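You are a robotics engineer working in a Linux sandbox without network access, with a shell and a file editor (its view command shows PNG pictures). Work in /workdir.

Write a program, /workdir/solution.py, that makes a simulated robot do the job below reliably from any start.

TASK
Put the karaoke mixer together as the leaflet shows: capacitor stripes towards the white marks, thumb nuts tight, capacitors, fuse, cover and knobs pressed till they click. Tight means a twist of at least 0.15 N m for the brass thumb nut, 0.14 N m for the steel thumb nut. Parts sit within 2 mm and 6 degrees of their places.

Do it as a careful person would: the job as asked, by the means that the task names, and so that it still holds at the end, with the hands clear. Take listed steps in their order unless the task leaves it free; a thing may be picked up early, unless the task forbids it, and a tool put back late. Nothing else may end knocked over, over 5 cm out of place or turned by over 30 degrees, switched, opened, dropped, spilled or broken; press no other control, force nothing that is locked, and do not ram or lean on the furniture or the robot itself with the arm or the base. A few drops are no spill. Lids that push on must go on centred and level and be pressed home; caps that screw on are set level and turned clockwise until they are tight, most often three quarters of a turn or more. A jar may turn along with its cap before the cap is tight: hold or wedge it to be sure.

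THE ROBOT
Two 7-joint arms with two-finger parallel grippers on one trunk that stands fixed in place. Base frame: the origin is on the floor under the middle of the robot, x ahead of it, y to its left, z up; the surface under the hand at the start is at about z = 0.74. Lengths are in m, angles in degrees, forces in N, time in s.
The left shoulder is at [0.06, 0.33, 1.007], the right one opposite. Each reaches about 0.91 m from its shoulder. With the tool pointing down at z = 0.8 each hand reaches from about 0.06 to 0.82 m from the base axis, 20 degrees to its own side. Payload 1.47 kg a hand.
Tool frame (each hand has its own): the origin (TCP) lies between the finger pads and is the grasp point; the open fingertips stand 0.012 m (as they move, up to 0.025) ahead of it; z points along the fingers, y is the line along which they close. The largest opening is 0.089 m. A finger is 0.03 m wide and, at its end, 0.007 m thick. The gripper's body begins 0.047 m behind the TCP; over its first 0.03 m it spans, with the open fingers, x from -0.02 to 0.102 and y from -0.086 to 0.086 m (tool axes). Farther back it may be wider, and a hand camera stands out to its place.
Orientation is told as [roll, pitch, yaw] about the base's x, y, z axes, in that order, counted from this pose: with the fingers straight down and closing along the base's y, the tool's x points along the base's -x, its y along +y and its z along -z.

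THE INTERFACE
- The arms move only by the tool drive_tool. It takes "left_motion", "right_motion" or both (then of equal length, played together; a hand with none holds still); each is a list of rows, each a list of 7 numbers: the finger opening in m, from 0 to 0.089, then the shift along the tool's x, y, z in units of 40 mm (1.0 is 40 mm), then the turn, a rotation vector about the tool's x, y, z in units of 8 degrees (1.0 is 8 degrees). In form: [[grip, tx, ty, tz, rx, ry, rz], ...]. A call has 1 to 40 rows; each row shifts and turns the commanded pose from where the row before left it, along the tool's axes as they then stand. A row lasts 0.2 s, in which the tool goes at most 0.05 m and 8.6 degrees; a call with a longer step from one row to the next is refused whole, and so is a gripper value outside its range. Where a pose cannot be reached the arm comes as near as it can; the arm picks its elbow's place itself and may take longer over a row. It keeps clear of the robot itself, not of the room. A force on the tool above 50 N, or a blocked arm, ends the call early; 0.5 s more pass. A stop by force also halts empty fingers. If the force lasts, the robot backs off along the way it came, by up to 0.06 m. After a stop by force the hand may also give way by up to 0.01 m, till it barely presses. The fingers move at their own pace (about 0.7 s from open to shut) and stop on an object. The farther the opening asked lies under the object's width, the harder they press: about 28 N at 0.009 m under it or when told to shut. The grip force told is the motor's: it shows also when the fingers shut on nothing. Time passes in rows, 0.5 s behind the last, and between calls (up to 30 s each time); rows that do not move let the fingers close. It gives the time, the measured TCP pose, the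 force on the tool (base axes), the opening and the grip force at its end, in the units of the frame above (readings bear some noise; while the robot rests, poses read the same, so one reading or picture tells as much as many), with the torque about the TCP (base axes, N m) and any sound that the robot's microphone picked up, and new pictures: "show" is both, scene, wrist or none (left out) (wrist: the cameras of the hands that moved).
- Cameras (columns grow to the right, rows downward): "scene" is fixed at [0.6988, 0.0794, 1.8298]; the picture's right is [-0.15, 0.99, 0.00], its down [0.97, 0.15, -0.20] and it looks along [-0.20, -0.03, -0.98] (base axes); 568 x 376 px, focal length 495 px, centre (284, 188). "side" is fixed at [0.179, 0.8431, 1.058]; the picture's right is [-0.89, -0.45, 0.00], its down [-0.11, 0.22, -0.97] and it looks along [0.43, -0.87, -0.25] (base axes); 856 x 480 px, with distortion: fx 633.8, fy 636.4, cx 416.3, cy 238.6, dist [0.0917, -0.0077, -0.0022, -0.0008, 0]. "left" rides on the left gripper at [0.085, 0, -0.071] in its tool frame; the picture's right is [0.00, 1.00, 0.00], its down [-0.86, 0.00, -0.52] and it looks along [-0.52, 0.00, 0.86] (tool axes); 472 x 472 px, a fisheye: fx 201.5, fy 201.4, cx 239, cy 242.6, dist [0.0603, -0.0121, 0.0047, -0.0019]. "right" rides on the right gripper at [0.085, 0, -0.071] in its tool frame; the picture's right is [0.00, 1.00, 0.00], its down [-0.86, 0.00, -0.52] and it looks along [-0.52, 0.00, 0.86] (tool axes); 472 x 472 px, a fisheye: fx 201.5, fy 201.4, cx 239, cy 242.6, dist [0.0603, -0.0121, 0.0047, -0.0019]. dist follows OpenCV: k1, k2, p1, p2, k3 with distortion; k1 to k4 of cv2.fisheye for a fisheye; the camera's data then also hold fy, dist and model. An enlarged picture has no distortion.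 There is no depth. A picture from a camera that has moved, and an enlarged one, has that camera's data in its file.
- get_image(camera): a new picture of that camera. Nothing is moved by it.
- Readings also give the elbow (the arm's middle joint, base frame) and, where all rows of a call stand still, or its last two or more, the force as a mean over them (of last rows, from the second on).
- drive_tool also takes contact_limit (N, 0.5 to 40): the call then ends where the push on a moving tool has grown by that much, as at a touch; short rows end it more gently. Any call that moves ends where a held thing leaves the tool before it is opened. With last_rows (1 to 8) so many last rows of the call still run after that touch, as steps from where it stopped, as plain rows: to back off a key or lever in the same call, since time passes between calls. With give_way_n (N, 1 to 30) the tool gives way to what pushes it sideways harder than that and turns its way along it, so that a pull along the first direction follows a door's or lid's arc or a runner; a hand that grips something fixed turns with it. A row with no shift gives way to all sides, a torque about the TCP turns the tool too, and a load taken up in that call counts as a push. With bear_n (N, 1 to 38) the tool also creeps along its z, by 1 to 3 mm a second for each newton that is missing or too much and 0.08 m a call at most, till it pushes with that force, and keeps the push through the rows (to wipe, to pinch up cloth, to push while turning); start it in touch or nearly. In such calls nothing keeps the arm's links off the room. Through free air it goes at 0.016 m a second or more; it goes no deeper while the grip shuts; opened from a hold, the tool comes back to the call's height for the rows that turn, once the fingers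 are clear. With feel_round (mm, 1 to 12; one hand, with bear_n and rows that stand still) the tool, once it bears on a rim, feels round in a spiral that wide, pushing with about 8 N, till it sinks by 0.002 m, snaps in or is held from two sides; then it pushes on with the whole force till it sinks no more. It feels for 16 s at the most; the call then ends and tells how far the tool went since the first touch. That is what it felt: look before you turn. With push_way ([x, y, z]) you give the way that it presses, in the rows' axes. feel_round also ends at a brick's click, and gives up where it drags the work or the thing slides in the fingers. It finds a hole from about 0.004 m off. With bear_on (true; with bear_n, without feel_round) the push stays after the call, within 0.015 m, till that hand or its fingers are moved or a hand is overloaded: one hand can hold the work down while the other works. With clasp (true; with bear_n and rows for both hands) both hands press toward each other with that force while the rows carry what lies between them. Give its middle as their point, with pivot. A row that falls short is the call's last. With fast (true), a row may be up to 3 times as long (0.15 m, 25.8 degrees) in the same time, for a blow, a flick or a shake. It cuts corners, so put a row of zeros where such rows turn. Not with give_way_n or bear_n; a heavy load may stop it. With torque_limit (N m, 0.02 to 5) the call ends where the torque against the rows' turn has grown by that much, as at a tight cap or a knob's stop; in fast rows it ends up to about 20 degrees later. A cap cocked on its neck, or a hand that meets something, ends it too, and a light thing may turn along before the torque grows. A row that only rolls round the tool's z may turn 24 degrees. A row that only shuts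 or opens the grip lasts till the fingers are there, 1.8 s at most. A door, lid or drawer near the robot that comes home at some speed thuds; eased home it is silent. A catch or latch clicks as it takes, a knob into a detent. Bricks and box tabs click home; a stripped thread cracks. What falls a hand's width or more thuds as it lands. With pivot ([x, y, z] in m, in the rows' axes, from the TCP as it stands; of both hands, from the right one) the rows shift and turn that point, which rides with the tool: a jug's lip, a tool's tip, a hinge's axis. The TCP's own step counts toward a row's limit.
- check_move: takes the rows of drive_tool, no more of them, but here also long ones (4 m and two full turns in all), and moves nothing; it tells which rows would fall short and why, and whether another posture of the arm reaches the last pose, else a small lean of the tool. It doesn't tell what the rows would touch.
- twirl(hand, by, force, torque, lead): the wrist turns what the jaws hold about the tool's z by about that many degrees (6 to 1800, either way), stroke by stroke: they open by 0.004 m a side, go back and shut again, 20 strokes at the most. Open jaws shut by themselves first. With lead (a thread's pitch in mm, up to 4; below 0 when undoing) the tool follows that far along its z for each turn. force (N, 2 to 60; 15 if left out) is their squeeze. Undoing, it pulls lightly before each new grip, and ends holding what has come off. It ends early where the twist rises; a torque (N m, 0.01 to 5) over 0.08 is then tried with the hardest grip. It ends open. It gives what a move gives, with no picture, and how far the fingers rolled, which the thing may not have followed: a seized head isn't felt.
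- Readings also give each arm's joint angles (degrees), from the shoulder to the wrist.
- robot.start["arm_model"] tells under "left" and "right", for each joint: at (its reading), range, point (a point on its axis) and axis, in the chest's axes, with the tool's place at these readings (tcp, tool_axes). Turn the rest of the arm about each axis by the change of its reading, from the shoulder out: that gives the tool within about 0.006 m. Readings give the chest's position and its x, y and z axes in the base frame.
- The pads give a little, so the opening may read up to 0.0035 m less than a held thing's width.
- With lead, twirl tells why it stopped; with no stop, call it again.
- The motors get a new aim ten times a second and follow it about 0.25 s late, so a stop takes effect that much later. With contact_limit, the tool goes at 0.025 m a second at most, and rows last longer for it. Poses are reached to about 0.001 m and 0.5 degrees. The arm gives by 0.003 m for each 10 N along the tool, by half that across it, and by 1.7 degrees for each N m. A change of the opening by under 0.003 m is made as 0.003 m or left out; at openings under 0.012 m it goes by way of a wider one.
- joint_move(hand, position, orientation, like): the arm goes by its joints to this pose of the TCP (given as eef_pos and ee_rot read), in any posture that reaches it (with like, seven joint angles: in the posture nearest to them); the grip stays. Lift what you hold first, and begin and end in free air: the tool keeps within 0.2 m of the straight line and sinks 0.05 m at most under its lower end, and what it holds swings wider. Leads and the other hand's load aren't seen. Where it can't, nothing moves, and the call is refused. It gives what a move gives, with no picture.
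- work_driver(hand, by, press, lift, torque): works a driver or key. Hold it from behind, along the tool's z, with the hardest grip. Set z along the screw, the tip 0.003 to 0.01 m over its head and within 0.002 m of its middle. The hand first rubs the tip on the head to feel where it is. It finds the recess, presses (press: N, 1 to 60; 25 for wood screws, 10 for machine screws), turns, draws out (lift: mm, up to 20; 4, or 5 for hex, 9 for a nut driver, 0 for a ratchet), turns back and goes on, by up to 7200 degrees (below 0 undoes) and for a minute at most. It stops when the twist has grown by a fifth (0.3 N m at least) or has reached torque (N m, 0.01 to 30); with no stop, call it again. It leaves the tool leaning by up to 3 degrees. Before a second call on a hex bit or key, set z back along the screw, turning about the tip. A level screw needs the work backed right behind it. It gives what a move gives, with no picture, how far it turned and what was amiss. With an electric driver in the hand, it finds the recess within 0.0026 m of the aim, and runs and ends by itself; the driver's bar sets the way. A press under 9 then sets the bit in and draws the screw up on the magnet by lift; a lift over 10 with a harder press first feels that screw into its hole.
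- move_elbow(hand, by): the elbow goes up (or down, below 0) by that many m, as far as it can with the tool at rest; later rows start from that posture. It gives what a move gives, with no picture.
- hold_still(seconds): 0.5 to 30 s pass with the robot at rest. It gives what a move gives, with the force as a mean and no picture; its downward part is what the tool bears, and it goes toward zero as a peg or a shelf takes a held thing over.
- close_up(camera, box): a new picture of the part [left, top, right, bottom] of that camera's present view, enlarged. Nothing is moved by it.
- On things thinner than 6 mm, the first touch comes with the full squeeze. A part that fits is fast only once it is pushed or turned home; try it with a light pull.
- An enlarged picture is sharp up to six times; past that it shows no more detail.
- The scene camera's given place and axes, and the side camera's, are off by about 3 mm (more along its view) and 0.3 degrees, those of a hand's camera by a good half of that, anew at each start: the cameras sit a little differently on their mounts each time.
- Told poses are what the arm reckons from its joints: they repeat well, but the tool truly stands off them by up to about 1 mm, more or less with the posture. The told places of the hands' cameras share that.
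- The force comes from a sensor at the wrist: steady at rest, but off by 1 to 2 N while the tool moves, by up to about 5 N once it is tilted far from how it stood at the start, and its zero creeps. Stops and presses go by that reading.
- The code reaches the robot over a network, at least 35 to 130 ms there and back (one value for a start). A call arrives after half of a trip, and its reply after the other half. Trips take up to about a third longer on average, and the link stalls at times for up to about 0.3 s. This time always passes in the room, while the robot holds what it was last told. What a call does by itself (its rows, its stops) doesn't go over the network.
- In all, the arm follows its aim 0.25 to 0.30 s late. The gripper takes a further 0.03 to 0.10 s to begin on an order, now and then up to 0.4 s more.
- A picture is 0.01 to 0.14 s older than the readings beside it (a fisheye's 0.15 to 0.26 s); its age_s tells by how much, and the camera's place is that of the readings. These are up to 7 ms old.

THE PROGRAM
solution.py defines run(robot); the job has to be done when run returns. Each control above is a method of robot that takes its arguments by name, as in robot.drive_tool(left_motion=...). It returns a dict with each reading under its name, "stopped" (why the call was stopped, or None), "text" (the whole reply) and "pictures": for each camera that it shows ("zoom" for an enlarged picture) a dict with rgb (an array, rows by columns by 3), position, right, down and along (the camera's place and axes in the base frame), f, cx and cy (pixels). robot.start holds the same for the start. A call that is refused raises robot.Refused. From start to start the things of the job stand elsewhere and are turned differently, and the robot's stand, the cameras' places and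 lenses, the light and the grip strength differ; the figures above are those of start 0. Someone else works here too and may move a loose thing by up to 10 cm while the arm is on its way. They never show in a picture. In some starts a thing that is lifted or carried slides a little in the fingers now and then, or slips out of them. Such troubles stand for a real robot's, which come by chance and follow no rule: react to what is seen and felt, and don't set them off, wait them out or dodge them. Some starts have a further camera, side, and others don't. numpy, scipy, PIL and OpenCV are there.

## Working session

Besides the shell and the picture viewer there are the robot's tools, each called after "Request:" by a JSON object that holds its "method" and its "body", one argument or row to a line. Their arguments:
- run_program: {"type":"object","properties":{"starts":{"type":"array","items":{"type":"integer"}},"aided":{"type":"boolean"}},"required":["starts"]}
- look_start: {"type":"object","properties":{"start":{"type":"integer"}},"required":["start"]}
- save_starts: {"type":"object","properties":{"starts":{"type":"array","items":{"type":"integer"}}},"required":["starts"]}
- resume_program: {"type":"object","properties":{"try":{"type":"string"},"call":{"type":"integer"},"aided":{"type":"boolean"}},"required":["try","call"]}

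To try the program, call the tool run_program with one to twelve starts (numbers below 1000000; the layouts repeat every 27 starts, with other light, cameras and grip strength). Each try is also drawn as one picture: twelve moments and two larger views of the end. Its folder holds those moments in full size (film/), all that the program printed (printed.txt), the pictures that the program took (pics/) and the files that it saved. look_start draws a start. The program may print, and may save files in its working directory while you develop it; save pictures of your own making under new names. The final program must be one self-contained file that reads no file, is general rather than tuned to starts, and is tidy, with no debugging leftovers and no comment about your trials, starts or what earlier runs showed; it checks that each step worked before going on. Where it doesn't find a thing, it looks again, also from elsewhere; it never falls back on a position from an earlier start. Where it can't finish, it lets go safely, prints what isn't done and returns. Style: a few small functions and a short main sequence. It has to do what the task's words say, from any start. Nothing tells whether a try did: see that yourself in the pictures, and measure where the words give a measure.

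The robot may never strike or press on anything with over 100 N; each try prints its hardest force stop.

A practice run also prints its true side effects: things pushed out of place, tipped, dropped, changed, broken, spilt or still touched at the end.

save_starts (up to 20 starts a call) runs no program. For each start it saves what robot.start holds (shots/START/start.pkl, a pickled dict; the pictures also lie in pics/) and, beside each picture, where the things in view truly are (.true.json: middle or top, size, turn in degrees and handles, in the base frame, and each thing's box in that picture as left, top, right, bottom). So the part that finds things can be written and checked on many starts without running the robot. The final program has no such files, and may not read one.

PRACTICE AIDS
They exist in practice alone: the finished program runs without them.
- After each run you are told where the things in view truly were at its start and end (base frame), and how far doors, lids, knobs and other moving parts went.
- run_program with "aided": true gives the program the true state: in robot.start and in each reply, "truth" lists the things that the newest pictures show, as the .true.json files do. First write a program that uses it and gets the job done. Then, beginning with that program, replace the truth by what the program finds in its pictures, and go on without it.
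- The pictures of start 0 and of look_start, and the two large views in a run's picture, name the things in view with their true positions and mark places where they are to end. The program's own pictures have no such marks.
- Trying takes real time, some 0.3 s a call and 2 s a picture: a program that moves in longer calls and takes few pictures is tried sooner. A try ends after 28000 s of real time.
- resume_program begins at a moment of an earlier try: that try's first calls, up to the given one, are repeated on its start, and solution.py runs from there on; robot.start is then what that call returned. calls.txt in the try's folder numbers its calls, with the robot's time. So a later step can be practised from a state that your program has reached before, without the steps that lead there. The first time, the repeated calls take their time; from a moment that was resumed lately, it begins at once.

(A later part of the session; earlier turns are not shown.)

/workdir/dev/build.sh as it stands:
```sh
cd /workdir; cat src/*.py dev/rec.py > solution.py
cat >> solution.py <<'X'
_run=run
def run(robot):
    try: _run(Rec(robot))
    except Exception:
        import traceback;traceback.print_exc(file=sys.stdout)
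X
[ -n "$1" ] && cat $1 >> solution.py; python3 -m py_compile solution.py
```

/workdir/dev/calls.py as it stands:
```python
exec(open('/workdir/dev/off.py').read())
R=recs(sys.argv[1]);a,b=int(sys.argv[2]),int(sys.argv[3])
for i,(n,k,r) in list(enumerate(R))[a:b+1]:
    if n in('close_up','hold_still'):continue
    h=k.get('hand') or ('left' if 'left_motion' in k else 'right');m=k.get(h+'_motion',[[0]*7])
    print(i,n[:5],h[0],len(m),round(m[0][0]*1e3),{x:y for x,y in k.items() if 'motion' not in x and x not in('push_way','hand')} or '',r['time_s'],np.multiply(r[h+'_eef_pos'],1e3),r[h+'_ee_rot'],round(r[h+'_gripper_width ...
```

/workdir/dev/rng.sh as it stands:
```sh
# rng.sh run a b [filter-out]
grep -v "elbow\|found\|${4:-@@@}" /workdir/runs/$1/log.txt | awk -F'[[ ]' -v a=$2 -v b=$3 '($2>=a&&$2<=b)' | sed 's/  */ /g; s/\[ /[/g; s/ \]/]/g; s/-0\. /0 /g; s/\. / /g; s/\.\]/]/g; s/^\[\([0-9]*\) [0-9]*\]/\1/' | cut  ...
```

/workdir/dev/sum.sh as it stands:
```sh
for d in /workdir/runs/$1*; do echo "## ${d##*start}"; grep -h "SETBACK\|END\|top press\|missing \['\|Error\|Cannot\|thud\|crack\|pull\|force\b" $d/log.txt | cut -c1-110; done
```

```bash
cd /workdir && grep -A22 "===== cover" runs/025_start198/log.txt | cut -c1-140; sh dev/build.sh && echo built
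```

```text
[593 1328] ===== cover 
[593 1328] plan right 20.8 direct yaw 92 98 lean [  4.3 -11.9] 70
[594 1330]    > move_elbow right hand out of reach, approached as far as the arm can: row 1
[594 1330] elbow [35.9, 46.7, -14.0, 72.1, 11.0, 62.5, 103.2] [ 269.1 -194.9 1171. ]
[598 1334] inspect cover 0.62 [ 0.1 -1.7  0. ] -0.1
[598 1334] plan right 20.3 direct yaw 91 98 lean [  4.3 -11.9] 70
[600 1337] at pick [ 0.8 -0.3  0.1]
[601 1339] gripped 60.5 58
[604 1340] at grip 0 [ 0.5  3.3 -0.5] [-3.9  0.5  0.1] 0.72 60.5
[610 1346] in hand 0 [ 0. -0. -0.] [ 0. -0. -0.] 0.71 60.5
[610 1346] mixer 0.47 [ 0.2  0.1 -0. ] -0.3
[612 1356] lowered [-1.   0.2  1.4]
[612 1356] SUNK 0 [-1.   0.2  1.4]
[612 1356] before [709.6   9.1 803.3] [1.8, 1.4, -2.5]
[613 1359]    > drive_tool heard: snap
[613 1359] bore 26 {} [709.9   9.2 801.5] [-3.5, -1.4, 24.7]
[614 1360] eased [709.9   9.2 801.6] [1.1, 1.5, 2.0]
[621 1366] mixer 0.54 [ 0.5  0.2 -0. ] 0.4
[621 1366] CHECK cover 0 [ 0.1 -0.1 -0.3] [ 0.1  0.  -0.2] 0.82
[623 1374] END 0
The mixer is put together.
built
```

Request:
{"method": "run_program", "body": {
  "starts": [216,217,218,219,220,221,222,223,224,225,226,227]
}}

```text
start 216: the program ran to its end; ended at 1086 s after 485 calls; force stops 0; side effects: none; picture: runs/029_start216/film.png
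truly, at the start (base frame, m): mixer chassis middle [0.537, 0.003, 0.764], turned -89.0 degrees; ring transformer middle [0.46, 0.196, 0.752], turned 7.0 degrees; clamp disc middle [0.732, 0.359, 0.743], turned 162.0 degrees; black heat sink middle [0.459, -0.221, 0.758], turned 151.0 degrees; brown tone board middle [0.584, 0.315, 0.754], turned -2.0 degrees; radio module middle [0.428, -0.036, 0.748], turned 115.0 degrees; blue face plate middle [0.66, 0.12, 0.753], turned -90.0 degrees; brass thumb nut middle [0.742, 0.273, 0.745], turned 149.0 degrees; blue capacitor middle [0.546, -0.268, 0.756], turned -174.0 degrees; blue capacitor middle [0.484, -0.382, 0.756], turned 118.0 degrees; red fuse middle [0.453, -0.164, 0.743], turned 178.0 degrees; steel thumb nut middle [0.603, 0.251, 0.745], turned 81.0 degrees; steel thumb nut middle [0.582, 0.422, 0.745], turned -164.0 degrees; black knob middle [0.542, -0.44, 0.748], turned -32.0 degrees; black knob middle [0.587, -0.153, 0.748], turned -158.0 degrees; black knob middle [0.549, -0.223, 0.748], turned -90.0 degrees
truly, at the end (base frame, m): mixer chassis middle [0.536, 0.003, 0.764], turned -88.0 degrees; ring transformer middle [0.567, 0.084, 0.759], turned -36.0 degrees; clamp disc middle [0.567, 0.085, 0.774], turned -92.0 degrees; black heat sink middle [0.572, -0.078, 0.769], turned -88.0 degrees; brown tone board middle [0.503, 0.001, 0.771], turned -88.0 degrees; radio module middle [0.501, 0.063, 0.766], turned -89.0 degrees; blue face plate middle [0.503, 0.001, 0.76], turned -88.0 degrees; brass thumb nut middle [0.567, 0.085, 0.783], turned 38.0 degrees; blue capacitor middle [0.57, -0.004, 0.767], turned -88.0 degrees; blue capacitor middle [0.569, 0.03, 0.767], turned -87.0 degrees; red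 fuse middle [0.571, -0.037, 0.764], turned 91.0 degrees; steel thumb nut middle [0.506, -0.099, 0.779], turned 21.0 degrees; steel thumb nut middle [0.5, 0.103, 0.779], turned 136.0 degrees; black knob middle [0.503, -0.007, 0.783], turned -2.0 degrees; black knob middle [0.502, 0.021, 0.783], turned -108.0 degrees; black knob middle [0.504, -0.035, 0.783], turned -88.0 degrees

start 217: the program ran to its end; ended at 1130 s after 500 calls; force stops 0; side effects: none; picture: runs/029_start217/film.png
truly, at the start (base frame, m): mixer chassis middle [0.645, -0.085, 0.764], turned -89.0 degrees; ring transformer middle [0.631, 0.084, 0.752], turned -97.0 degrees; clamp disc middle [0.675, 0.203, 0.743], turned -124.0 degrees; black heat sink middle [0.616, -0.246, 0.758], turned 77.0 degrees; brown tone board middle [0.537, 0.192, 0.754], turned -94.0 degrees; radio module middle [0.694, -0.362, 0.748], turned -135.0 degrees; blue face plate middle [0.76, 0.07, 0.753], turned -90.0 degrees; brass thumb nut middle [0.798, 0.278, 0.745], turned -169.0 degrees; blue capacitor middle [0.525, -0.064, 0.756], turned -140.0 degrees; blue capacitor middle [0.535, -0.182, 0.756], turned 47.0 degrees; red fuse middle [0.597, -0.307, 0.743], turned -4.0 degrees; steel thumb nut middle [0.721, 0.288, 0.745], turned 143.0 degrees; steel thumb nut middle [0.695, 0.098, 0.745], turned 162.0 degrees; black knob middle [0.629, -0.445, 0.748], turned 172.0 degrees; black knob middle [0.524, 0.031, 0.748], turned -27.0 degrees; black knob middle [0.704, -0.269, 0.748], turned -100.0 degrees
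truly, at the end (base frame, m): mixer chassis middle [0.645, -0.084, 0.764], turned -90.0 degrees; ring transformer middle [0.678, -0.003, 0.759], turned 8.0 degrees; clamp disc middle [0.677, -0.003, 0.774], turned -122.0 degrees; black heat sink middle [0.679, -0.165, 0.769], turned 91.0 degrees; brown tone board middle [0.612, -0.084, 0.771], turned -90.0 degrees; radio module middle [0.612, -0.022, 0.766], turned -90.0 degrees; blue face plate middle [0.613, -0.084, 0.76], turned -90.0 degrees; brass thumb nut middle [0.678, -0.003, 0.783], turned 171.0 degrees; blue capacitor middle [0.678, -0.092, 0.767], turned -89.0 degrees; blue capacitor middle [0.678, -0.058, 0.767], turned -90.0 degrees; red fuse middle [0.678, -0.125, 0.764], turned 90.0 degrees; steel thumb nut middle [0.612, 0.017, 0.779], turned 127.0 degrees; steel thumb nut middle [0.613, -0.185, 0.779], turned 159.0 degrees; black knob middle [0.612, -0.12, 0.783], turned 168.0 degrees; black knob middle [0.611, -0.064, 0.783], turned -53.0 degrees; black knob middle [0.612, -0.092, 0.783], turned -14.0 degrees

start 218: the program ran to its end; ended at 1110 s after 509 calls; force stops 0; side effects: none; picture: runs/029_start218/film.png
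truly, at the start (base frame, m): mixer chassis middle [0.638, -0.04, 0.764], turned -95.0 degrees; ring transformer middle [0.658, 0.179, 0.752], turned 118.0 degrees; clamp disc middle [0.728, 0.399, 0.743], turned -149.0 degrees; black heat sink middle [0.778, -0.363, 0.758], turned -36.0 degrees; brown tone board middle [0.561, 0.237, 0.754], turned 83.0 degrees; radio module middle [0.642, -0.406, 0.748], turned 95.0 degrees; blue face plate middle [0.76, 0.12, 0.753], turned -90.0 degrees; brass thumb nut middle [0.713, 0.271, 0.745], turned -7.0 degrees; blue capacitor middle [0.537, -0.408, 0.756], turned 148.0 degrees; blue capacitor middle [0.623, -0.204, 0.756], turned -84.0 degrees; red fuse middle [0.595, -0.244, 0.743], turned 126.0 degrees; steel thumb nut middle [0.64, 0.341, 0.745], turned -24.0 degrees; steel thumb nut middle [0.874, 0.247, 0.745], turned 100.0 degrees; black knob middle [0.686, -0.21, 0.748], turned 121.0 degrees; black knob middle [0.725, -0.318, 0.748], turned -169.0 degrees; black knob middle [0.546, -0.246, 0.748], turned 32.0 degrees
truly, at the end (base frame, m): mixer chassis middle [0.638, -0.04, 0.764], turned -95.0 degrees; ring transformer middle [0.677, 0.038, 0.759], turned 10.0 degrees; clamp disc middle [0.677, 0.038, 0.774], turned -150.0 degrees; black heat sink middle [0.664, -0.124, 0.769], turned 85.0 degrees; brown tone board middle [0.604, -0.037, 0.771], turned -95.0 degrees; radio module middle [0.609, 0.025, 0.766], turned -95.0 degrees; blue face plate middle [0.605, -0.037, 0.76], turned -94.0 degrees; brass thumb nut middle [0.677, 0.038, 0.783], turned -120.0 degrees; blue capacitor middle [0.67, -0.051, 0.767], turned -96.0 degrees; blue capacitor middle [0.673, -0.017, 0.767], turned -96.0 degrees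; red fuse middle [0.668, -0.084, 0.764], turned 85.0 degrees; steel thumb nut middle [0.597, -0.138, 0.779], turned -74.0 degrees; steel thumb nut middle [0.613, 0.063, 0.779], turned 48.0 degrees; black knob middle [0.604, -0.045, 0.783], turned 177.0 degrees; black knob middle [0.606, -0.017, 0.783], turned 160.0 degrees; black knob middle [0.601, -0.073, 0.783], turned 24.0 degrees

start 219: the program ran to its end; ended at 1208 s after 554 calls; force stops 0; side effects: none; picture: runs/029_start219/film.png
truly, at the start (base frame, m): mixer chassis middle [0.588, -0.101, 0.764], turned -93.0 degrees; ring transformer middle [0.6, 0.269, 0.752], turned -135.0 degrees; clamp disc middle [0.781, 0.151, 0.743], turned 174.0 degrees; black heat sink middle [0.475, -0.134, 0.758], turned -83.0 degrees; brown tone board middle [0.513, 0.22, 0.754], turned -89.0 degrees; radio module middle [0.584, -0.31, 0.748], turned 20.0 degrees; blue face plate middle [0.71, 0.061, 0.753], turned -89.0 degrees; brass thumb nut middle [0.594, 0.156, 0.745], turned -140.0 degrees; blue capacitor middle [0.609, -0.431, 0.756], turned -83.0 degrees; blue capacitor middle [0.654, -0.247, 0.756], turned 17.0 degrees; red fuse middle [0.703, -0.375, 0.743], turned 4.0 degrees; steel thumb nut middle [0.834, 0.229, 0.745], turned -107.0 degrees; steel thumb nut middle [0.521, 0.366, 0.745], turned -1.0 degrees; black knob middle [0.763, -0.417, 0.748], turned -79.0 degrees; black knob middle [0.757, -0.356, 0.748], turned 77.0 degrees; black knob middle [0.606, -0.259, 0.748], turned -75.0 degrees
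truly, at the end (base frame, m): mixer chassis middle [0.587, -0.101, 0.764], turned -92.0 degrees; ring transformer middle [0.623, -0.021, 0.759], turned 26.0 degrees; clamp disc middle [0.623, -0.021, 0.774], turned 128.0 degrees; black heat sink middle [0.617, -0.184, 0.769], turned -93.0 degrees; brown tone board middle [0.554, -0.1, 0.771], turned -92.0 degrees; radio module middle [0.556, -0.038, 0.766], turned -92.0 degrees; blue face plate middle [0.555, -0.1, 0.76], turned -92.0 degrees; brass thumb nut middle [0.624, -0.021, 0.783], turned 15.0 degrees; blue capacitor middle [0.62, -0.11, 0.767], turned -92.0 degrees; blue capacitor middle [0.621, -0.076, 0.767], turned -93.0 degrees; red fuse middle [0.619, -0.143, 0.764], turned 88.0 degrees; steel thumb nut middle [0.55, -0.201, 0.779], turned 151.0 degrees; steel thumb nut middle [0.559, 0.001, 0.779], turned -19.0 degrees; black knob middle [0.554, -0.108, 0.783], turned 13.0 degrees; black knob middle [0.553, -0.136, 0.783], turned 67.0 degrees; black knob middle [0.555, -0.08, 0.783], turned -105.0 degrees

start 220: the program ran to its end; ended at 1148 s after 509 calls; force stops 0; side effects: none; picture: runs/029_start220/film.png
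truly, at the start (base frame, m): mixer chassis middle [0.628, -0.105, 0.764], turned -89.0 degrees; ring transformer middle [0.845, 0.203, 0.752], turned -92.0 degrees; clamp disc middle [0.699, 0.24, 0.743], turned 32.0 degrees; black heat sink middle [0.668, -0.493, 0.758], turned 88.0 degrees; brown tone board middle [0.585, 0.331, 0.754], turned 118.0 degrees; radio module middle [0.572, -0.286, 0.748], turned 101.0 degrees; blue face plate middle [0.76, 0.07, 0.753], turned -90.0 degrees; brass thumb nut middle [0.71, 0.357, 0.745], turned -103.0 degrees; blue capacitor middle [0.669, -0.299, 0.756], turned 115.0 degrees; blue capacitor middle [0.532, -0.227, 0.756], turned -29.0 degrees; red fuse middle [0.633, -0.405, 0.743], turned 98.0 degrees; steel thumb nut middle [0.672, 0.047, 0.745], turned 178.0 degrees; steel thumb nut middle [0.581, 0.068, 0.745], turned -27.0 degrees; black knob middle [0.62, -0.254, 0.748], turned -14.0 degrees; black knob middle [0.51, -0.023, 0.748], turned 44.0 degrees; black knob middle [0.616, -0.349, 0.748], turned 108.0 degrees
truly, at the end (base frame, m): mixer chassis middle [0.627, -0.106, 0.764], turned -89.0 degrees; ring transformer middle [0.659, -0.025, 0.759], turned -70.0 degrees; clamp disc middle [0.659, -0.024, 0.774], turned 36.0 degrees; black heat sink middle [0.662, -0.187, 0.769], turned -89.0 degrees; brown tone board middle [0.594, -0.106, 0.771], turned -89.0 degrees; radio module middle [0.592, -0.045, 0.766], turned -89.0 degrees; blue face plate middle [0.595, -0.106, 0.76], turned -89.0 degrees; brass thumb nut middle [0.659, -0.024, 0.783], turned -115.0 degrees; blue capacitor middle [0.66, -0.079, 0.767], turned -88.0 degrees; blue capacitor middle [0.66, -0.113, 0.767], turned -89.0 degrees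; red fuse middle [0.661, -0.146, 0.764], turned 91.0 degrees; steel thumb nut middle [0.596, -0.207, 0.779], turned 96.0 degrees; steel thumb nut middle [0.593, -0.005, 0.779], turned -143.0 degrees; black knob middle [0.594, -0.142, 0.783], turned -16.0 degrees; black knob middle [0.593, -0.086, 0.783], turned -45.0 degrees; black knob middle [0.594, -0.114, 0.783], turned -158.0 degrees

start 221: the program ran to its end; ended at 1104 s after 504 calls; force stops 0; side effects: none; picture: runs/029_start221/film.png
truly, at the start (base frame, m): mixer chassis middle [0.534, 0.014, 0.764], turned -89.0 degrees; ring transformer middle [0.566, 0.467, 0.752], turned 120.0 degrees; clamp disc middle [0.581, 0.355, 0.743], turned 157.0 degrees; black heat sink middle [0.526, -0.322, 0.758], turned 73.0 degrees; brown tone board middle [0.465, 0.292, 0.754], turned -90.0 degrees; radio module middle [0.655, -0.311, 0.748], turned -95.0 degrees; blue face plate middle [0.655, 0.223, 0.753], turned -92.0 degrees; brass thumb nut middle [0.588, 0.235, 0.745], turned 42.0 degrees; blue capacitor middle [0.56, -0.155, 0.756], turned -60.0 degrees; blue capacitor middle [0.423, -0.357, 0.756], turned 80.0 degrees; red fuse middle [0.472, -0.3, 0.743], turned 141.0 degrees; steel thumb nut middle [0.743, 0.286, 0.745], turned 55.0 degrees; steel thumb nut middle [0.408, 0.335, 0.745], turned -169.0 degrees; black knob middle [0.513, -0.264, 0.748], turned 44.0 degrees; black knob middle [0.478, -0.371, 0.748], turned -167.0 degrees; black knob middle [0.434, -0.064, 0.748], turned 33.0 degrees
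truly, at the end (base frame, m): mixer chassis middle [0.533, 0.013, 0.764], turned -90.0 degrees; ring transformer middle [0.566, 0.094, 0.759], turned 75.0 degrees; clamp disc middle [0.566, 0.094, 0.774], turned 157.0 degrees; black heat sink middle [0.567, -0.068, 0.769], turned 90.0 degrees; brown tone board middle [0.5, 0.012, 0.771], turned -90.0 degrees; radio module middle [0.499, 0.075, 0.766], turned -89.0 degrees; blue face plate middle [0.501, 0.012, 0.76], turned -90.0 degrees; brass thumb nut middle [0.566, 0.094, 0.783], turned 17.0 degrees; blue capacitor middle [0.566, 0.005, 0.767], turned -89.0 degrees; blue capacitor middle [0.566, 0.039, 0.767], turned -89.0 degrees; red fuse middle [0.567, -0.028, 0.765], turned 90.0 degrees; steel thumb nut middle [0.501, -0.088, 0.779], turned 62.0 degrees; steel thumb nut middle [0.5, 0.114, 0.779], turned 157.0 degrees; black knob middle [0.5, -0.024, 0.783], turned 44.0 degrees; black knob middle [0.5, 0.004, 0.783], turned 151.0 degrees; black knob middle [0.499, 0.032, 0.783], turned 61.0 degrees

start 222: the program ran to its end; ended at 1127 s after 504 calls; force stops 0; side effects: none; picture: runs/029_start222/film.png
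truly, at the start (base frame, m): mixer chassis middle [0.602, -0.103, 0.764], turned -89.0 degrees; ring transformer middle [0.653, 0.118, 0.752], turned -94.0 degrees; clamp disc middle [0.829, 0.214, 0.743], turned -58.0 degrees; black heat sink middle [0.622, -0.301, 0.758], turned -89.0 degrees; brown tone board middle [0.571, 0.176, 0.754], turned -97.0 degrees; radio module middle [0.742, -0.437, 0.748], turned 2.0 degrees; blue face plate middle [0.744, 0.063, 0.753], turned -98.0 degrees; brass thumb nut middle [0.71, 0.211, 0.745], turned 89.0 degrees; blue capacitor middle [0.577, -0.259, 0.756], turned 95.0 degrees; blue capacitor middle [0.5, -0.079, 0.756], turned 82.0 degrees; red fuse middle [0.729, -0.359, 0.743], turned 156.0 degrees; steel thumb nut middle [0.76, 0.285, 0.745], turned -21.0 degrees; steel thumb nut middle [0.667, 0.326, 0.745], turned 9.0 degrees; black knob middle [0.664, -0.346, 0.748], turned 103.0 degrees; black knob middle [0.704, -0.532, 0.748], turned 146.0 degrees; black knob middle [0.601, -0.415, 0.748], turned 148.0 degrees
truly, at the end (base frame, m): mixer chassis middle [0.602, -0.104, 0.764], turned -89.0 degrees; ring transformer middle [0.632, -0.022, 0.759], turned 13.0 degrees; clamp disc middle [0.633, -0.023, 0.774], turned -66.0 degrees; black heat sink middle [0.637, -0.185, 0.769], turned -89.0 degrees; brown tone board middle [0.568, -0.105, 0.771], turned -89.0 degrees; radio module middle [0.567, -0.043, 0.766], turned -88.0 degrees; blue face plate middle [0.569, -0.104, 0.76], turned -89.0 degrees; brass thumb nut middle [0.633, -0.022, 0.783], turned 69.0 degrees; blue capacitor middle [0.635, -0.111, 0.767], turned -88.0 degrees; blue capacitor middle [0.634, -0.077, 0.767], turned -88.0 degrees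; red fuse middle [0.636, -0.144, 0.764], turned 91.0 degrees; steel thumb nut middle [0.566, -0.004, 0.779], turned -37.0 degrees; steel thumb nut middle [0.572, -0.206, 0.779], turned 37.0 degrees; black knob middle [0.569, -0.141, 0.783], turned 108.0 degrees; black knob middle [0.568, -0.085, 0.783], turned 159.0 degrees; black knob middle [0.568, -0.113, 0.783], turned -117.0 degrees

start 223: the program ran to its end; ended at 1108 s after 505 calls; force stops 1, the hardest at 50 N; side effects: none; picture: runs/029_start223/film.png
truly, at the start (base frame, m): mixer chassis middle [0.534, -0.123, 0.764], turned -84.0 degrees; ring transformer middle [0.533, 0.329, 0.752], turned 158.0 degrees; clamp disc middle [0.746, 0.284, 0.743], turned -176.0 degrees; black heat sink middle [0.544, -0.447, 0.758], turned -33.0 degrees; brown tone board middle [0.444, 0.155, 0.754], turned -91.0 degrees; radio module middle [0.57, -0.29, 0.748], turned 64.0 degrees; blue face plate middle [0.703, 0.167, 0.753], turned 9.0 degrees; brass thumb nut middle [0.418, -0.082, 0.745], turned 129.0 degrees; blue capacitor middle [0.478, -0.311, 0.756], turned -167.0 degrees; blue capacitor middle [0.686, -0.41, 0.756], turned -28.0 degrees; red fuse middle [0.431, -0.518, 0.743], turned 81.0 degrees; steel thumb nut middle [0.413, -0.026, 0.745], turned -162.0 degrees; steel thumb nut middle [0.51, 0.192, 0.745], turned -168.0 degrees; black knob middle [0.534, -0.39, 0.748], turned -117.0 degrees; black knob middle [0.46, -0.463, 0.748], turned -179.0 degrees; black knob middle [0.58, -0.376, 0.748], turned -149.0 degrees
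truly, at the end (base frame, m): mixer chassis middle [0.532, -0.123, 0.764], turned -84.0 degrees; ring transformer middle [0.556, -0.04, 0.759], turned -107.0 degrees; clamp disc middle [0.557, -0.04, 0.774], turned -170.0 degrees; black heat sink middle [0.573, -0.201, 0.769], turned -84.0 degrees; brown tone board middle [0.498, -0.126, 0.771], turned -84.0 degrees; radio module middle [0.492, -0.064, 0.766], turned -84.0 degrees; blue face plate middle [0.499, -0.127, 0.76], turned -84.0 degrees; brass thumb nut middle [0.557, -0.04, 0.783], turned 146.0 degrees; blue capacitor middle [0.565, -0.128, 0.767], turned -86.0 degrees; blue capacitor middle [0.562, -0.094, 0.767], turned -84.0 degrees; red fuse middle [0.569, -0.161, 0.764], turned 96.0 degrees; steel thumb nut middle [0.489, -0.026, 0.779], turned 171.0 degrees; steel thumb nut middle [0.509, -0.227, 0.779], turned 47.0 degrees; black knob middle [0.502, -0.162, 0.783], turned -118.0 degrees; black knob middle [0.496, -0.106, 0.783], turned -82.0 degrees; black knob middle [0.499, -0.134, 0.783], turned -56.0 degrees

start 224: the program ran to its end; ended at 1159 s after 505 calls; force stops 0; side effects: none; picture: runs/029_start224/film.png
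truly, at the start (base frame, m): mixer chassis middle [0.623, 0.038, 0.764], turned -91.0 degrees; ring transformer middle [0.662, 0.4, 0.752], turned 92.0 degrees; clamp disc middle [0.795, 0.484, 0.743], turned 167.0 degrees; black heat sink middle [0.578, -0.165, 0.758], turned 150.0 degrees; brown tone board middle [0.542, 0.308, 0.754], turned -89.0 degrees; radio module middle [0.633, -0.234, 0.748], turned -125.0 degrees; blue face plate middle [0.74, 0.185, 0.753], turned -87.0 degrees; brass thumb nut middle [0.595, 0.205, 0.745], turned 5.0 degrees; blue capacitor middle [0.598, -0.353, 0.756], turned -30.0 degrees; blue capacitor middle [0.655, -0.313, 0.756], turned 102.0 degrees; red fuse middle [0.51, 0.036, 0.743], turned 123.0 degrees; steel thumb nut middle [0.641, 0.242, 0.745], turned 144.0 degrees; steel thumb nut middle [0.805, 0.268, 0.745], turned -62.0 degrees; black knob middle [0.531, -0.35, 0.748], turned -162.0 degrees; black knob middle [0.645, -0.146, 0.748], turned -158.0 degrees; black knob middle [0.596, -0.316, 0.748], turned -2.0 degrees
truly, at the end (base frame, m): mixer chassis middle [0.624, 0.036, 0.764], turned -90.0 degrees; ring transformer middle [0.657, 0.117, 0.759], turned 119.0 degrees; clamp disc middle [0.657, 0.117, 0.774], turned 45.0 degrees; black heat sink middle [0.656, -0.046, 0.769], turned -90.0 degrees; brown tone board middle [0.59, 0.036, 0.771], turned -90.0 degrees; radio module middle [0.59, 0.098, 0.766], turned -91.0 degrees; blue face plate middle [0.59, 0.036, 0.76], turned -90.0 degrees; brass thumb nut middle [0.657, 0.117, 0.783], turned 163.0 degrees; blue capacitor middle [0.657, 0.062, 0.767], turned -90.0 degrees; blue capacitor middle [0.656, 0.028, 0.767], turned -91.0 degrees; red fuse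 middle [0.657, -0.005, 0.764], turned 89.0 degrees; steel thumb nut middle [0.59, -0.064, 0.779], turned 128.0 degrees; steel thumb nut middle [0.591, 0.138, 0.779], turned -160.0 degrees; black knob middle [0.59, 0.056, 0.783], turned -99.0 degrees; black knob middle [0.59, 0.028, 0.783], turned -79.0 degrees; black knob middle [0.59, 0.0, 0.783], turned -2.0 degrees

start 225: the program ran to its end; ended at 1227 s after 559 calls; force stops 0; side effects: none; picture: runs/029_start225/film.png
truly, at the start (base frame, m): mixer chassis middle [0.696, -0.031, 0.764], turned -90.0 degrees; ring transformer middle [0.696, 0.188, 0.752], turned 11.0 degrees; clamp disc middle [0.83, 0.296, 0.743], turned 124.0 degrees; black heat sink middle [0.607, -0.239, 0.758], turned -161.0 degrees; brown tone board middle [0.622, 0.264, 0.754], turned -89.0 degrees; radio module middle [0.753, -0.4, 0.748], turned 137.0 degrees; blue face plate middle [0.81, 0.12, 0.753], turned -90.0 degrees; brass thumb nut middle [0.724, 0.396, 0.745], turned 135.0 degrees; blue capacitor middle [0.65, -0.353, 0.756], turned -61.0 degrees; blue capacitor middle [0.707, -0.187, 0.756], turned 134.0 degrees; red fuse middle [0.687, -0.284, 0.743], turned 73.0 degrees; steel thumb nut middle [0.565, 0.311, 0.745], turned -128.0 degrees; steel thumb nut middle [0.732, 0.453, 0.745], turned 64.0 degrees; black knob middle [0.694, -0.236, 0.748], turned 26.0 degrees; black knob middle [0.56, 0.088, 0.748], turned 59.0 degrees; black knob middle [0.598, -0.02, 0.748], turned -98.0 degrees
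truly, at the end (base frame, m): mixer chassis middle [0.683, 0.006, 0.764], turned -83.0 degrees; ring transformer middle [0.706, 0.091, 0.759], turned 123.0 degrees; clamp disc middle [0.706, 0.09, 0.774], turned 117.0 degrees; black heat sink middle [0.725, -0.071, 0.769], turned -83.0 degrees; brown tone board middle [0.649, 0.001, 0.771], turned -83.0 degrees; radio module middle [0.642, 0.063, 0.766], turned -83.0 degrees; blue face plate middle [0.65, 0.001, 0.76], turned -83.0 degrees; brass thumb nut middle [0.705, 0.091, 0.783], turned 110.0 degrees; blue capacitor middle [0.711, 0.037, 0.768], turned -84.0 degrees; blue capacitor middle [0.716, 0.002, 0.767], turned -82.0 degrees; red fuse middle [0.72, -0.03, 0.764], turned 97.0 degrees; steel thumb nut middle [0.662, -0.098, 0.779], turned -18.0 degrees; steel thumb nut middle [0.637, 0.102, 0.779], turned 101.0 degrees; black knob middle [0.65, -0.007, 0.783], turned -14.0 degrees; black knob middle [0.647, 0.021, 0.783], turned 145.0 degrees; black knob middle [0.654, -0.034, 0.783], turned -16.0 degrees

start 226: the program ran to its end; ended at 1776 s after 742 calls; force stops 0; side effects: none; picture: runs/029_start226/film.png
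truly, at the start (base frame, m): mixer chassis middle [0.574, -0.113, 0.764], turned -97.0 degrees; ring transformer middle [0.61, 0.062, 0.752], turned -68.0 degrees; clamp disc middle [0.695, 0.32, 0.743], turned -50.0 degrees; black heat sink middle [0.603, -0.519, 0.758], turned -14.0 degrees; brown tone board middle [0.493, 0.172, 0.754], turned -94.0 degrees; radio module middle [0.685, -0.507, 0.748], turned 30.0 degrees; blue face plate middle [0.7, 0.041, 0.753], turned -91.0 degrees; brass thumb nut middle [0.774, 0.163, 0.745], turned 145.0 degrees; blue capacitor middle [0.539, -0.308, 0.756], turned -110.0 degrees; blue capacitor middle [0.643, -0.306, 0.756], turned 94.0 degrees; red fuse middle [0.461, -0.062, 0.743], turned 77.0 degrees; steel thumb nut middle [0.579, 0.134, 0.745], turned 43.0 degrees; steel thumb nut middle [0.836, 0.123, 0.745], turned -77.0 degrees; black knob middle [0.637, -0.411, 0.748], turned -115.0 degrees; black knob middle [0.488, -0.3, 0.748], turned -57.0 degrees; black knob middle [0.579, -0.287, 0.748], turned -128.0 degrees
truly, at the end (base frame, m): mixer chassis middle [0.574, -0.113, 0.764], turned -97.0 degrees; ring transformer middle [0.616, -0.036, 0.759], turned 29.0 degrees; clamp disc middle [0.616, -0.036, 0.774], turned -65.0 degrees; black heat sink middle [0.596, -0.198, 0.769], turned 82.0 degrees; brown tone board middle [0.542, -0.109, 0.771], turned -97.0 degrees; radio module middle [0.55, -0.047, 0.766], turned -97.0 degrees; blue face plate middle [0.541, -0.109, 0.76], turned -97.0 degrees; brass thumb nut middle [0.616, -0.036, 0.783], turned 102.0 degrees; blue capacitor middle [0.605, -0.125, 0.767], turned -97.0 degrees; blue capacitor middle [0.61, -0.091, 0.767], turned -97.0 degrees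; red fuse middle [0.602, -0.157, 0.764], turned -97.0 degrees; steel thumb nut middle [0.553, -0.008, 0.779], turned 167.0 degrees; steel thumb nut middle [0.485, 0.03, 0.749], turned -1.0 degrees; black knob middle [0.637, -0.411, 0.748], turned -115.0 degrees; black knob middle [0.488, -0.3, 0.748], turned -57.0 degrees; black knob middle [0.529, 0.138, 0.748], turned -135.0 degrees

start 227: the program ran to its end; ended at 1091 s after 472 calls; force stops 0; side effects: none; picture: runs/029_start227/film.png
truly, at the start (base frame, m): mixer chassis middle [0.487, -0.084, 0.764], turned -88.0 degrees; ring transformer middle [0.526, 0.159, 0.752], turned -20.0 degrees; clamp disc middle [0.797, 0.318, 0.743], turned 137.0 degrees; black heat sink middle [0.746, -0.401, 0.758], turned -142.0 degrees; brown tone board middle [0.445, 0.224, 0.754], turned 90.0 degrees; radio module middle [0.533, -0.354, 0.748], turned 87.0 degrees; blue face plate middle [0.667, 0.04, 0.753], turned -93.0 degrees; brass thumb nut middle [0.688, 0.391, 0.745], turned -143.0 degrees; blue capacitor middle [0.486, -0.406, 0.756], turned 158.0 degrees; blue capacitor middle [0.674, -0.438, 0.756], turned 28.0 degrees; red fuse middle [0.677, -0.373, 0.743], turned -139.0 degrees; steel thumb nut middle [0.775, 0.205, 0.745], turned 161.0 degrees; steel thumb nut middle [0.539, 0.09, 0.745], turned 145.0 degrees; black knob middle [0.701, -0.311, 0.748], turned 162.0 degrees; black knob middle [0.523, -0.449, 0.748], turned -130.0 degrees; black knob middle [0.567, -0.259, 0.748], turned 63.0 degrees
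truly, at the end (base frame, m): mixer chassis middle [0.486, -0.084, 0.764], turned -88.0 degrees; ring transformer middle [0.516, -0.002, 0.759], turned -63.0 degrees; clamp disc middle [0.516, -0.002, 0.774], turned -102.0 degrees; black heat sink middle [0.521, -0.165, 0.769], turned 92.0 degrees; brown tone board middle [0.452, -0.086, 0.771], turned -88.0 degrees; radio module middle [0.45, -0.024, 0.766], turned -89.0 degrees; blue face plate middle [0.452, -0.085, 0.76], turned -88.0 degrees; brass thumb nut middle [0.516, -0.002, 0.783], turned -176.0 degrees; blue capacitor middle [0.519, -0.091, 0.767], turned -89.0 degrees; blue capacitor middle [0.518, -0.057, 0.767], turned -87.0 degrees; red fuse middle [0.521, -0.124, 0.764], turned 92.0 degrees; steel thumb nut middle [0.456, -0.186, 0.779], turned -122.0 degrees; steel thumb nut middle [0.449, 0.016, 0.779], turned -110.0 degrees; black knob middle [0.454, -0.122, 0.783], turned -20.0 degrees; black knob middle [0.453, -0.094, 0.783], turned -102.0 degrees; black knob middle [0.452, -0.066, 0.783], turned 129.0 degrees
```

```bash
cd /workdir; sh dev/sum.sh 029
```

```text
## 216
[173 390] SETBACK the fingers did not close on it
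[184 408] SETBACK the fuse is not where it was seen
[485 1086] END 0
## 217
[500 1130] END 0
## 218
[56 85] SETBACK it has slid in the fingers
[509 1110] END 0
## 219
[54 84] SETBACK the transformer left the fingers
[166 389] SETBACK the capacitor is not where it was seen
[176 406] SETBACK the capacitor left the fingers
[400 884] SETBACK it has slid in the fingers
[554 1208] END 0
## 220
[50 87] SETBACK the fingers did not close on it
[58 98] SETBACK the transformer is not where it was seen
[509 1148] END 0
## 221
[42 40] missing ['fuse'] 
[504 1104] END 0
## 222
[504 1127] END 0
## 223
[185 398] top press 1 0.5001809548120946
[200 417]    > drive_tool stopped in row 18 (right hand): the force on the tool passed its limit at 50 N (the 
[200 417] SETBACK the right hand did not get to its place
[445 1021] SETBACK it has slid in the fingers
[505 1108] END 0
## 224
[58 92] SETBACK it has slid in the fingers
[505 1159] END 0
## 225
[46 77] pull [-14.  42.   0.] 4.355561690773199
[50 85] pulled [ 1.8 -5.5  0.5] [-0.4, -4.8, 2.0]
[161 420] SETBACK the fingers did not close on it
[171 435] SETBACK the capacitor is not where it was seen
[559 1227] END 0
## 226
[302 585] SETBACK the steel thumb nut left the fingers
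[340 893] SETBACK it does not get tight
[388 984] SETBACK no grip on it suits its seat
[401 1006] SETBACK the steel thumb nut is not where it was seen
[445 1087] SETBACK no grip on it suits its seat
[459 1113] SETBACK the steel thumb nut is not where it was seen
[474 1149] SETBACK the steel thumb nut is not where it was seen
[488 1180] SETBACK the steel thumb nut is not where it was seen
[500 1211] SETBACK the steel thumb nut is not where it was seen
[515 1249] SETBACK the steel thumb nut is not where it was seen
[530 1279] SETBACK the steel thumb nut is not where it was seen
[595 1508] SETBACK the steel thumb nut is not where it was seen
[607 1532] SETBACK the steel thumb nut is not where it was seen
[636 1603] SETBACK the steel thumb nut is not where it was seen
[642 1619] SETBACK the fingers met something on the way down
[658 1641] SETBACK the steel thumb nut is not where it was seen
[674 1672] SETBACK the steel thumb nut is not where it was seen
[740 1758] SETBACK the steel thumb nut is not where it was seen
[740 1758] SETBACK no hand can get at it
[740 1758] SETBACK no hand can get at it
[740 1758] SETBACK no hand can get at it
[740 1758] SETBACK no hand can get at it
[740 1758] SETBACK no hand can get at it
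Cannot go on: no hand can get at it
[742 1776] END 6
## 227
[472 1091] END 0
```

View /workdir/runs/029_start226/film.png

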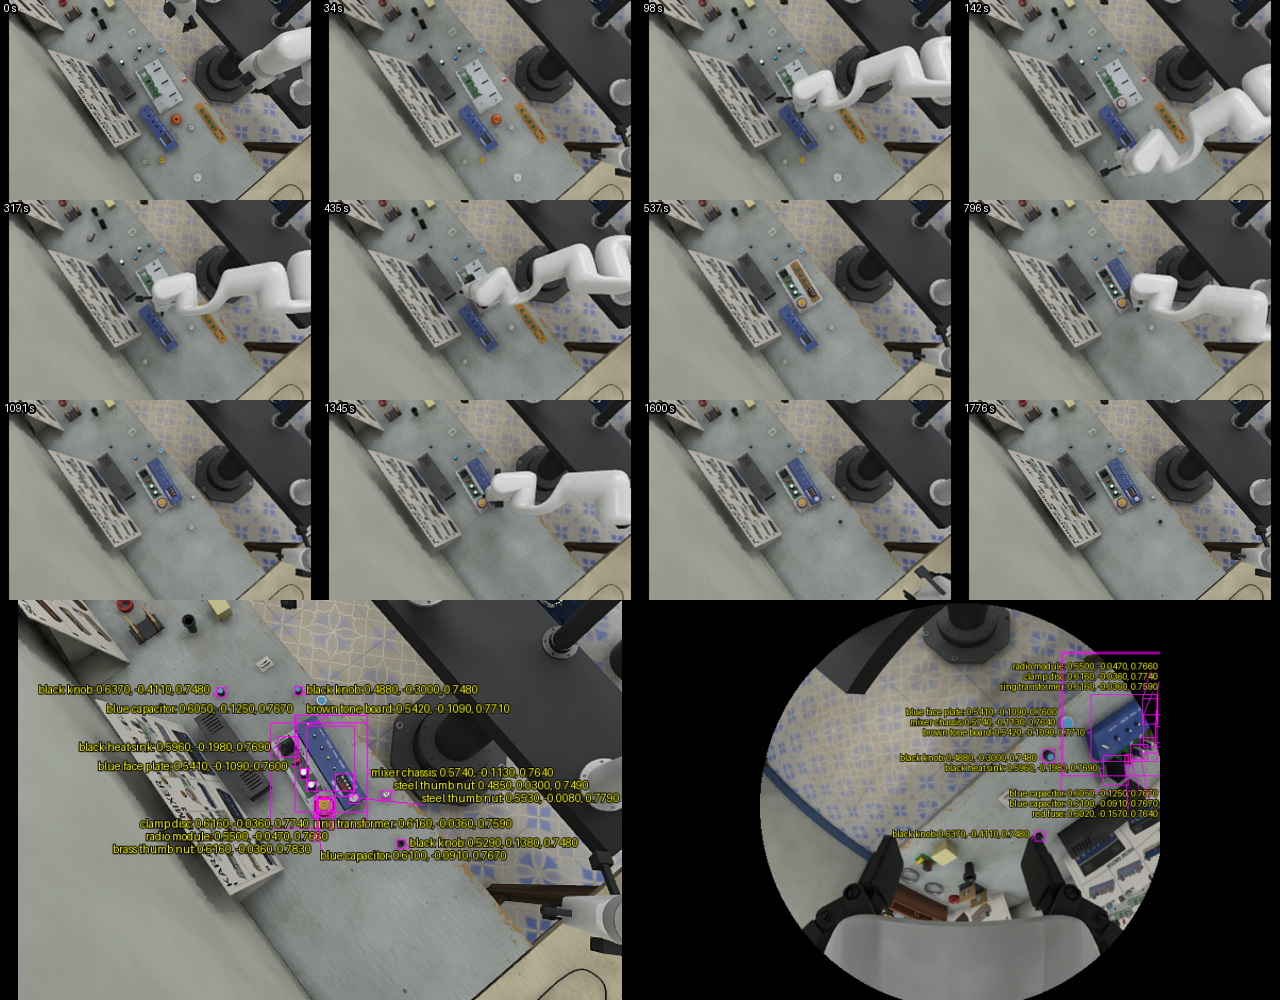

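```bash
cd /workdir && sh dev/rng.sh 029_start226 288 742 "twirl\|at pick\|mixer" | cut -c1-120
```

```text
293 CHECK face plate 0 [0.2 0 -0.1] [0 0 0.1] 0.79
293 ===== steel thumb nut 
293 plan left 33.7 (array([625., 105., 740]), 1) yaw 165 165 lean [-10.4 -38.6] 29
296 inspect steel thumb nut 0.61 [1.1 0.2 0] -0.0
296 plan left 32.9 (array([625., 105., 740]), 1) yaw 165 165 lean [-10.4 -38.6] 29
299 gripped 18.4 20
302 > drive_tool stopped in row 5 (left hand): the held thing left the tool; the commanded pose is now the measured one
302 SETBACK the steel thumb nut left the fingers
311 ===== steel thumb nut 
311 plan left 7.6 direct yaw 90 143 lean [0 0] 29
314 inspect steel thumb nut 0.72 [1.6 -0.1 0] 0.0
314 plan left 7.4 direct yaw 90 143 lean [0 0] 29
317 gripped 19.6 20
319 at grip 0 [-0.5 0 -0] [0 0 0] 0.54 19.6
324 in hand 0 [0 0 -0] [0 0 0] 0.52 19.6
326 lowered [0.5 0.1 -0]
326 SUNK 0 [0.5 0.1 -0]
340 SETBACK it does not get tight
340 ===== steel thumb nut 
340 plan right 45.4 (array([485 , 35 , 749.6]), 0) yaw 143 -90 lean [-38.8 -50.9] 29
345 inspect steel thumb nut 0.63 [-1.2 0.7 0] -0.0
345 plan right 45.3 (array([485 , 35 , 749.6]), 0) yaw 143 -90 lean [-36.3 -47.7] 29
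348 gripped 19.6 20
352 lowered [0.2 0.8 14.2]
354 plan right 39.4 (array([520 , 140 , 749.6]), 0) yaw -90 -90 lean [0 -0] 29
358 inspect steel thumb nut 0.5 [0.7 1.4 -0] 0.3
358 plan right 38.7 (array([520 , 140 , 749.6]), 0) yaw -90 -90 lean [0 -0] 29
361 gripped 18.4 20
364 lowered [0.3 0 10.1]
366 plan right 38.6 (array([520 , 140 , 749.6]), 0) yaw -90 -90 lean [0 -0] 29
369 inspect steel thumb nut 0.51 [0.1 -0.6 -0] -1.4
369 plan right 38.7 (array([520 , 140 , 749.6]), 0) yaw -91 -90 lean [0 0] 29
372 gripped 18.4 20
375 lowered [0.5 0.3 9.8]
377 plan right 38.6 (array([520 , 140 , 749.6]), 0) yaw -90 -90 lean [0 -0] 29
380 inspect steel thumb nut 0.53 [0.7 -0.2 -0] 2.2
380 plan right 38.7 (array([520 , 140 , 749.6]), 0) yaw -88 -90 lean [0 -0] 29
383 gripped 18.4 20
386 lowered [0.6 -0.3 10]
388 SETBACK no grip on it suits its seat
388 ===== steel thumb nut 
388 plan left 39.4 (array([520 , 140 , 749.6]), 0) yaw 180 180 lean [0 -0] 20
392 inspect steel thumb nut 0.37 [3.9 0.6 -0] 1.0
401 SETBACK the steel thumb nut is not where it was seen
401 ===== steel thumb nut 
401 plan left 39.3 (array([485 , 35 , 749.6]), 0) yaw 96 90 lean [0 -0] 29
404 inspect steel thumb nut 0.65 [0.1 0.3 -0] -2.1
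404 plan left 38.9 (array([485 , 35 , 749.6]), 0) yaw 93 90 lean [0 0] 29
407 gripped 18.4 20
410 lowered [0.1 0.1 9.7]
412 plan left 38.8 (array([485 , 35 , 749.6]), 0) yaw 90 90 lean [0 -0] 29
415 inspect steel thumb nut 0.68 [-0.2 0.2 0] 1.7
415 plan left 38.9 (array([485 , 35 , 749.6]), 0) yaw 92 90 lean [0 -0] 29
418 gripped 18.4 20
421 lowered [0.7 -0.6 10.1]
423 plan left 38.9 (array([485 , 35 , 749.6]), 0) yaw 90 90 lean [0 -0] 29
426 inspect steel thumb nut 0.67 [1.3 -0.1 -0] -1.2
426 plan left 38.9 (array([485 , 35 , 749.6]), 0) yaw 89 90 lean [0 0] 29
429 gripped 18.4 20
432 lowered [0.6 0.2 9.8]
434 plan left 38.9 (array([485 , 35 , 749.6]), 0) yaw 90 90 lean [0 -0] 29
437 inspect steel thumb nut 0.68 [0.1 0.2 -0] 2.4
437 plan left 38.9 (array([485 , 35 , 749.6]), 0) yaw 92 90 lean [0 0] 29
440 gripped 18.4 20
443 lowered [0.3 0.2 10.1]
445 SETBACK no grip on it suits its seat
445 ===== steel thumb nut 
445 plan right 39.5 (array([590 , 70 , 749.6]), 0) yaw 180 180 lean [0 -0] 20
449 inspect steel thumb nut 0.35 [5.2 0 -0] -1.0
459 SETBACK the steel thumb nut is not where it was seen
459 ===== steel thumb nut 
459 plan right 2.3 direct yaw -45 -142 lean [0 0] 29
464 inspect steel thumb nut 0.44 [-1.2 -1.3 0] 0.0
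474 SETBACK the steel thumb nut is not where it was seen
474 ===== steel thumb nut 
474 plan right 81.5 (array([555 , 70 , 749.6]), 0) yaw -96 180 lean [-4 0.4] 20
479 inspect steel thumb nut 0.35 [3 -2.2 -0] -4.4
488 SETBACK the steel thumb nut is not where it was seen
488 ===== steel thumb nut 
488 plan right 19.4 direct yaw -60 -142 lean [0 -0] 29
491 inspect steel thumb nut 0.31 [1.5 1.3 -0] 0.0
500 SETBACK the steel thumb nut is not where it was seen
500 ===== steel thumb nut 
500 plan left 10.7 (array([520., 140., 740]), 1) yaw -166 150 lean [15.8 -62] 29
504 inspect steel thumb nut 0.31 [-0.8 -0.7 -0] -9.2
515 SETBACK the steel thumb nut is not where it was seen
515 ===== steel thumb nut 
515 plan right 2.2 direct yaw -90 -142 lean [0 -0] 29
518 inspect steel thumb nut 0.29 [-5.7 1.1 -0] -0.0
530 SETBACK the steel thumb nut is not where it was seen
530 ===== steel thumb nut 
530 plan left 3.3 direct yaw 90 -127 lean [0 0] 29
533 inspect steel thumb nut 0.78 [0.4 0.3 0] 0.0
533 plan left 2.8 direct yaw 90 -127 lean [0 0] 29
536 gripped 19.6 20
538 at grip 0 [0.2 0 -0] [0 0 0] 0.76 19.6
543 in hand 0 [0 0 -0] [0 0 0] 0.71 19.6
545 lowered [-0.3 0.4 5]
545 SUNK 0 [-0.3 0.4 5]
558 CHECK steel thumb nut 0 [0.3 0 -0.3] [0 0.1 0] 0.44
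558 ===== steel thumb nut 
583 plan right 17.9 direct yaw 165 -172 lean [0 -0] 29
586 inspect steel thumb nut 0.4 [3.5 -0.6 0] 0.0
595 SETBACK the steel thumb nut is not where it was seen
595 ===== steel thumb nut 
595 plan right 46.8 (array([555 , 70 , 749.6]), 0) yaw -140 -90 lean [0 -0] 29
598 inspect steel thumb nut 0.33 [4.5 5.4 -0] -5.2
607 SETBACK the steel thumb nut is not where it was seen
607 ===== steel thumb nut 
607 plan left 26.1 (array([520., 140., 740]), 1) yaw 172 150 lean [-8.7 -63.4] 25
611 inspect steel thumb nut 0.51 [0 -1.2 0] -2.8
611 plan left 22.9 (array([520., 140., 740]), 1) yaw 169 150 lean [-11.8 -62.9] 29
614 gripped 16.8 20
618 lowered [-0.6 0.2 13.8]
620 plan right 2.9 direct yaw -45 -172 lean [0 0] 29
625 inspect steel thumb nut 0.52 [6 1.1 0] -0.0
636 SETBACK the steel thumb nut is not where it was seen
636 ===== steel thumb nut 
636 plan left 39.1 (array([520 , 140 , 749.6]), 0) yaw 88 180 lean [0 0] 20
640 inspect steel thumb nut 0.61 [0.3 -4.2 -0] 2.4
640 plan left 38.7 (array([520 , 140 , 749.6]), 0) yaw 91 180 lean [0 -0] 20
642 SETBACK the fingers met something on the way down
644 ===== steel thumb nut 
644 plan left 40.0 (array([625 , 70 , 749.6]), 0) yaw -179 90 lean [0 -0] 29
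648 inspect steel thumb nut 0.33 [-2.5 5.6 -0] 4.6
658 SETBACK the steel thumb nut is not where it was seen
658 ===== steel thumb nut 
658 plan right 2.9 direct yaw -45 -172 lean [0 -0] 29
663 inspect steel thumb nut 0.51 [0.8 -1.5 -0] -0.0
674 SETBACK the steel thumb nut is not where it was seen
674 ===== steel thumb nut 
728 plan right 88.3 (array([590., 70., 740]), 1) yaw -165 -135 lean [-0.3 1] 29
731 inspect steel thumb nut 0.0 [-2.4 -6 0] -0.0
740 SETBACK the steel thumb nut is not where it was seen
740 ===== steel thumb nut 
740 SETBACK no hand can get at it
740 ===== steel thumb nut 
740 SETBACK no hand can get at it
740 ===== steel thumb nut 
740 SETBACK no hand can get at it
740 ===== steel thumb nut 
740 SETBACK no hand can get at it
740 ===== steel thumb nut 
740 SETBACK no hand can get at it
742 END 6
```

```bash
cd /workdir && sh dev/rng.sh 029_start223 165 215 | cut -c1-140; python3 dev/calls.py 029_start223 197 203 j | cut -c1-250
```

```text
165 at pick [1.2 0.5 -1.2]
166 gripped 18.9 19
168 at grip 0 [0.2 0 0] [0 0 0] 0.8 18.9
173 in hand 0 [0.1 0 0] [0 0 -0] 0.73 18.9
173 mixer 0.38 [0.5 1.7 0] 0.2
175 lowered [1.1 0.3 6.4]
175 before [575 -182.6 793.8] [-0.2, 0.8, 0.6]
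176 bore 26 {} [573.4 -183.7 786.2] [-7.1, -1.6, 24.7]
177 eased [573.4 -183.6 786.3] [2.2, -0.3, 1.4]
177 SUNK 0 [-0.5 -0.7 -1.1]
177 before [573.4 -183.6 786.3] [2.2, -0.3, 1.4]
178 bore 26 {} [573.3 -183.7 786.1] [-5.8, -1.8, 27.8]
179 eased [573.4 -183.5 786.3] [3.7, 0.2, -0.2]
183 > drive_tool heard: snap
183 lowered [1.4 0 2.9]
183 before [572.6 -158.5 800.5] [-0.1, 0.7, -0.2]
184 bore 34 {} [572.1 -158 797.2] [-10.7, -3.1, 36.9]
185 eased [572.3 -158.3 798.1] [0.2, 1.1, 2.2]
185 top press 1 0.5001809548120946
190 mixer 0.53 [0 -0.7 0] -0.0
190 CHECK fuse 0 [0 -0.3 -0.2] [0.1 0 0.5] 0.61
190 ===== heat sink 
190 plan right 1.6 direct yaw 147 -84 lean [0 0] 43
193 inspect heat sink 0.77 [-0.1 1.4 0] -0.1
193 plan right 0.7 direct yaw 147 -84 lean [0 0] 43
195 at pick [0.7 -0.2 -0.5]
196 gripped 34.4 34
198 at grip 0 [-0.1 0 -0] [0 0 0] 0.71 34.4
200 > drive_tool stopped in row 18 (right hand): the force on the tool passed its limit at 50 N (the readings are from after th
200 SETBACK the right hand did not get to its place
203 lowered [0.3 0.3 32.1]
205 ===== heat sink 
205 plan right 0.7 direct yaw -150 96 lean [0 0] 43
208 inspect heat sink 0.71 [-0.1 -0.2 0] -0.3
208 plan right 0.7 direct yaw -150 96 lean [0 -0] 43
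210 at pick [0.2 0.5 0.1]
211 gripped 34.0 34
213 at grip 0 [-0.3 0 -0] [0 0 0] 0.62 34.0
199 drive r 5 23  412.8 [ 544.3 -446.1  839.4] [0.1, 0.1, 147.4] 33.7 26.6 [  2  15 -16 120   5  44  15]
200 drive r 18 23  417.1 [ 577.1 -198.6  815.3] [-0.1, -0.1, -83.8] 34.0 26.8 [  4  23  10 112  -5  44 -77]
201 drive r 3 23  418.4 [ 576.6 -198.9  839. ] [-0.1, -0.1, -83.9] 34.0 26.5 [  4  21  10 111  -5  47 -78]
202 drive r 11 23  421.3 [625.    0.3 813. ] [0.1, 0.2, -149.6] 34.0 26.4 [29 45  1 76 -1 57  0]
203 drive r 17 23 {'contact_limit': 4} 423.3 [625.9   0.7 801.5] [0.1, 0.1, -150.0] 34.0 26.4 [29 46  1 76 -1 56  1]
```

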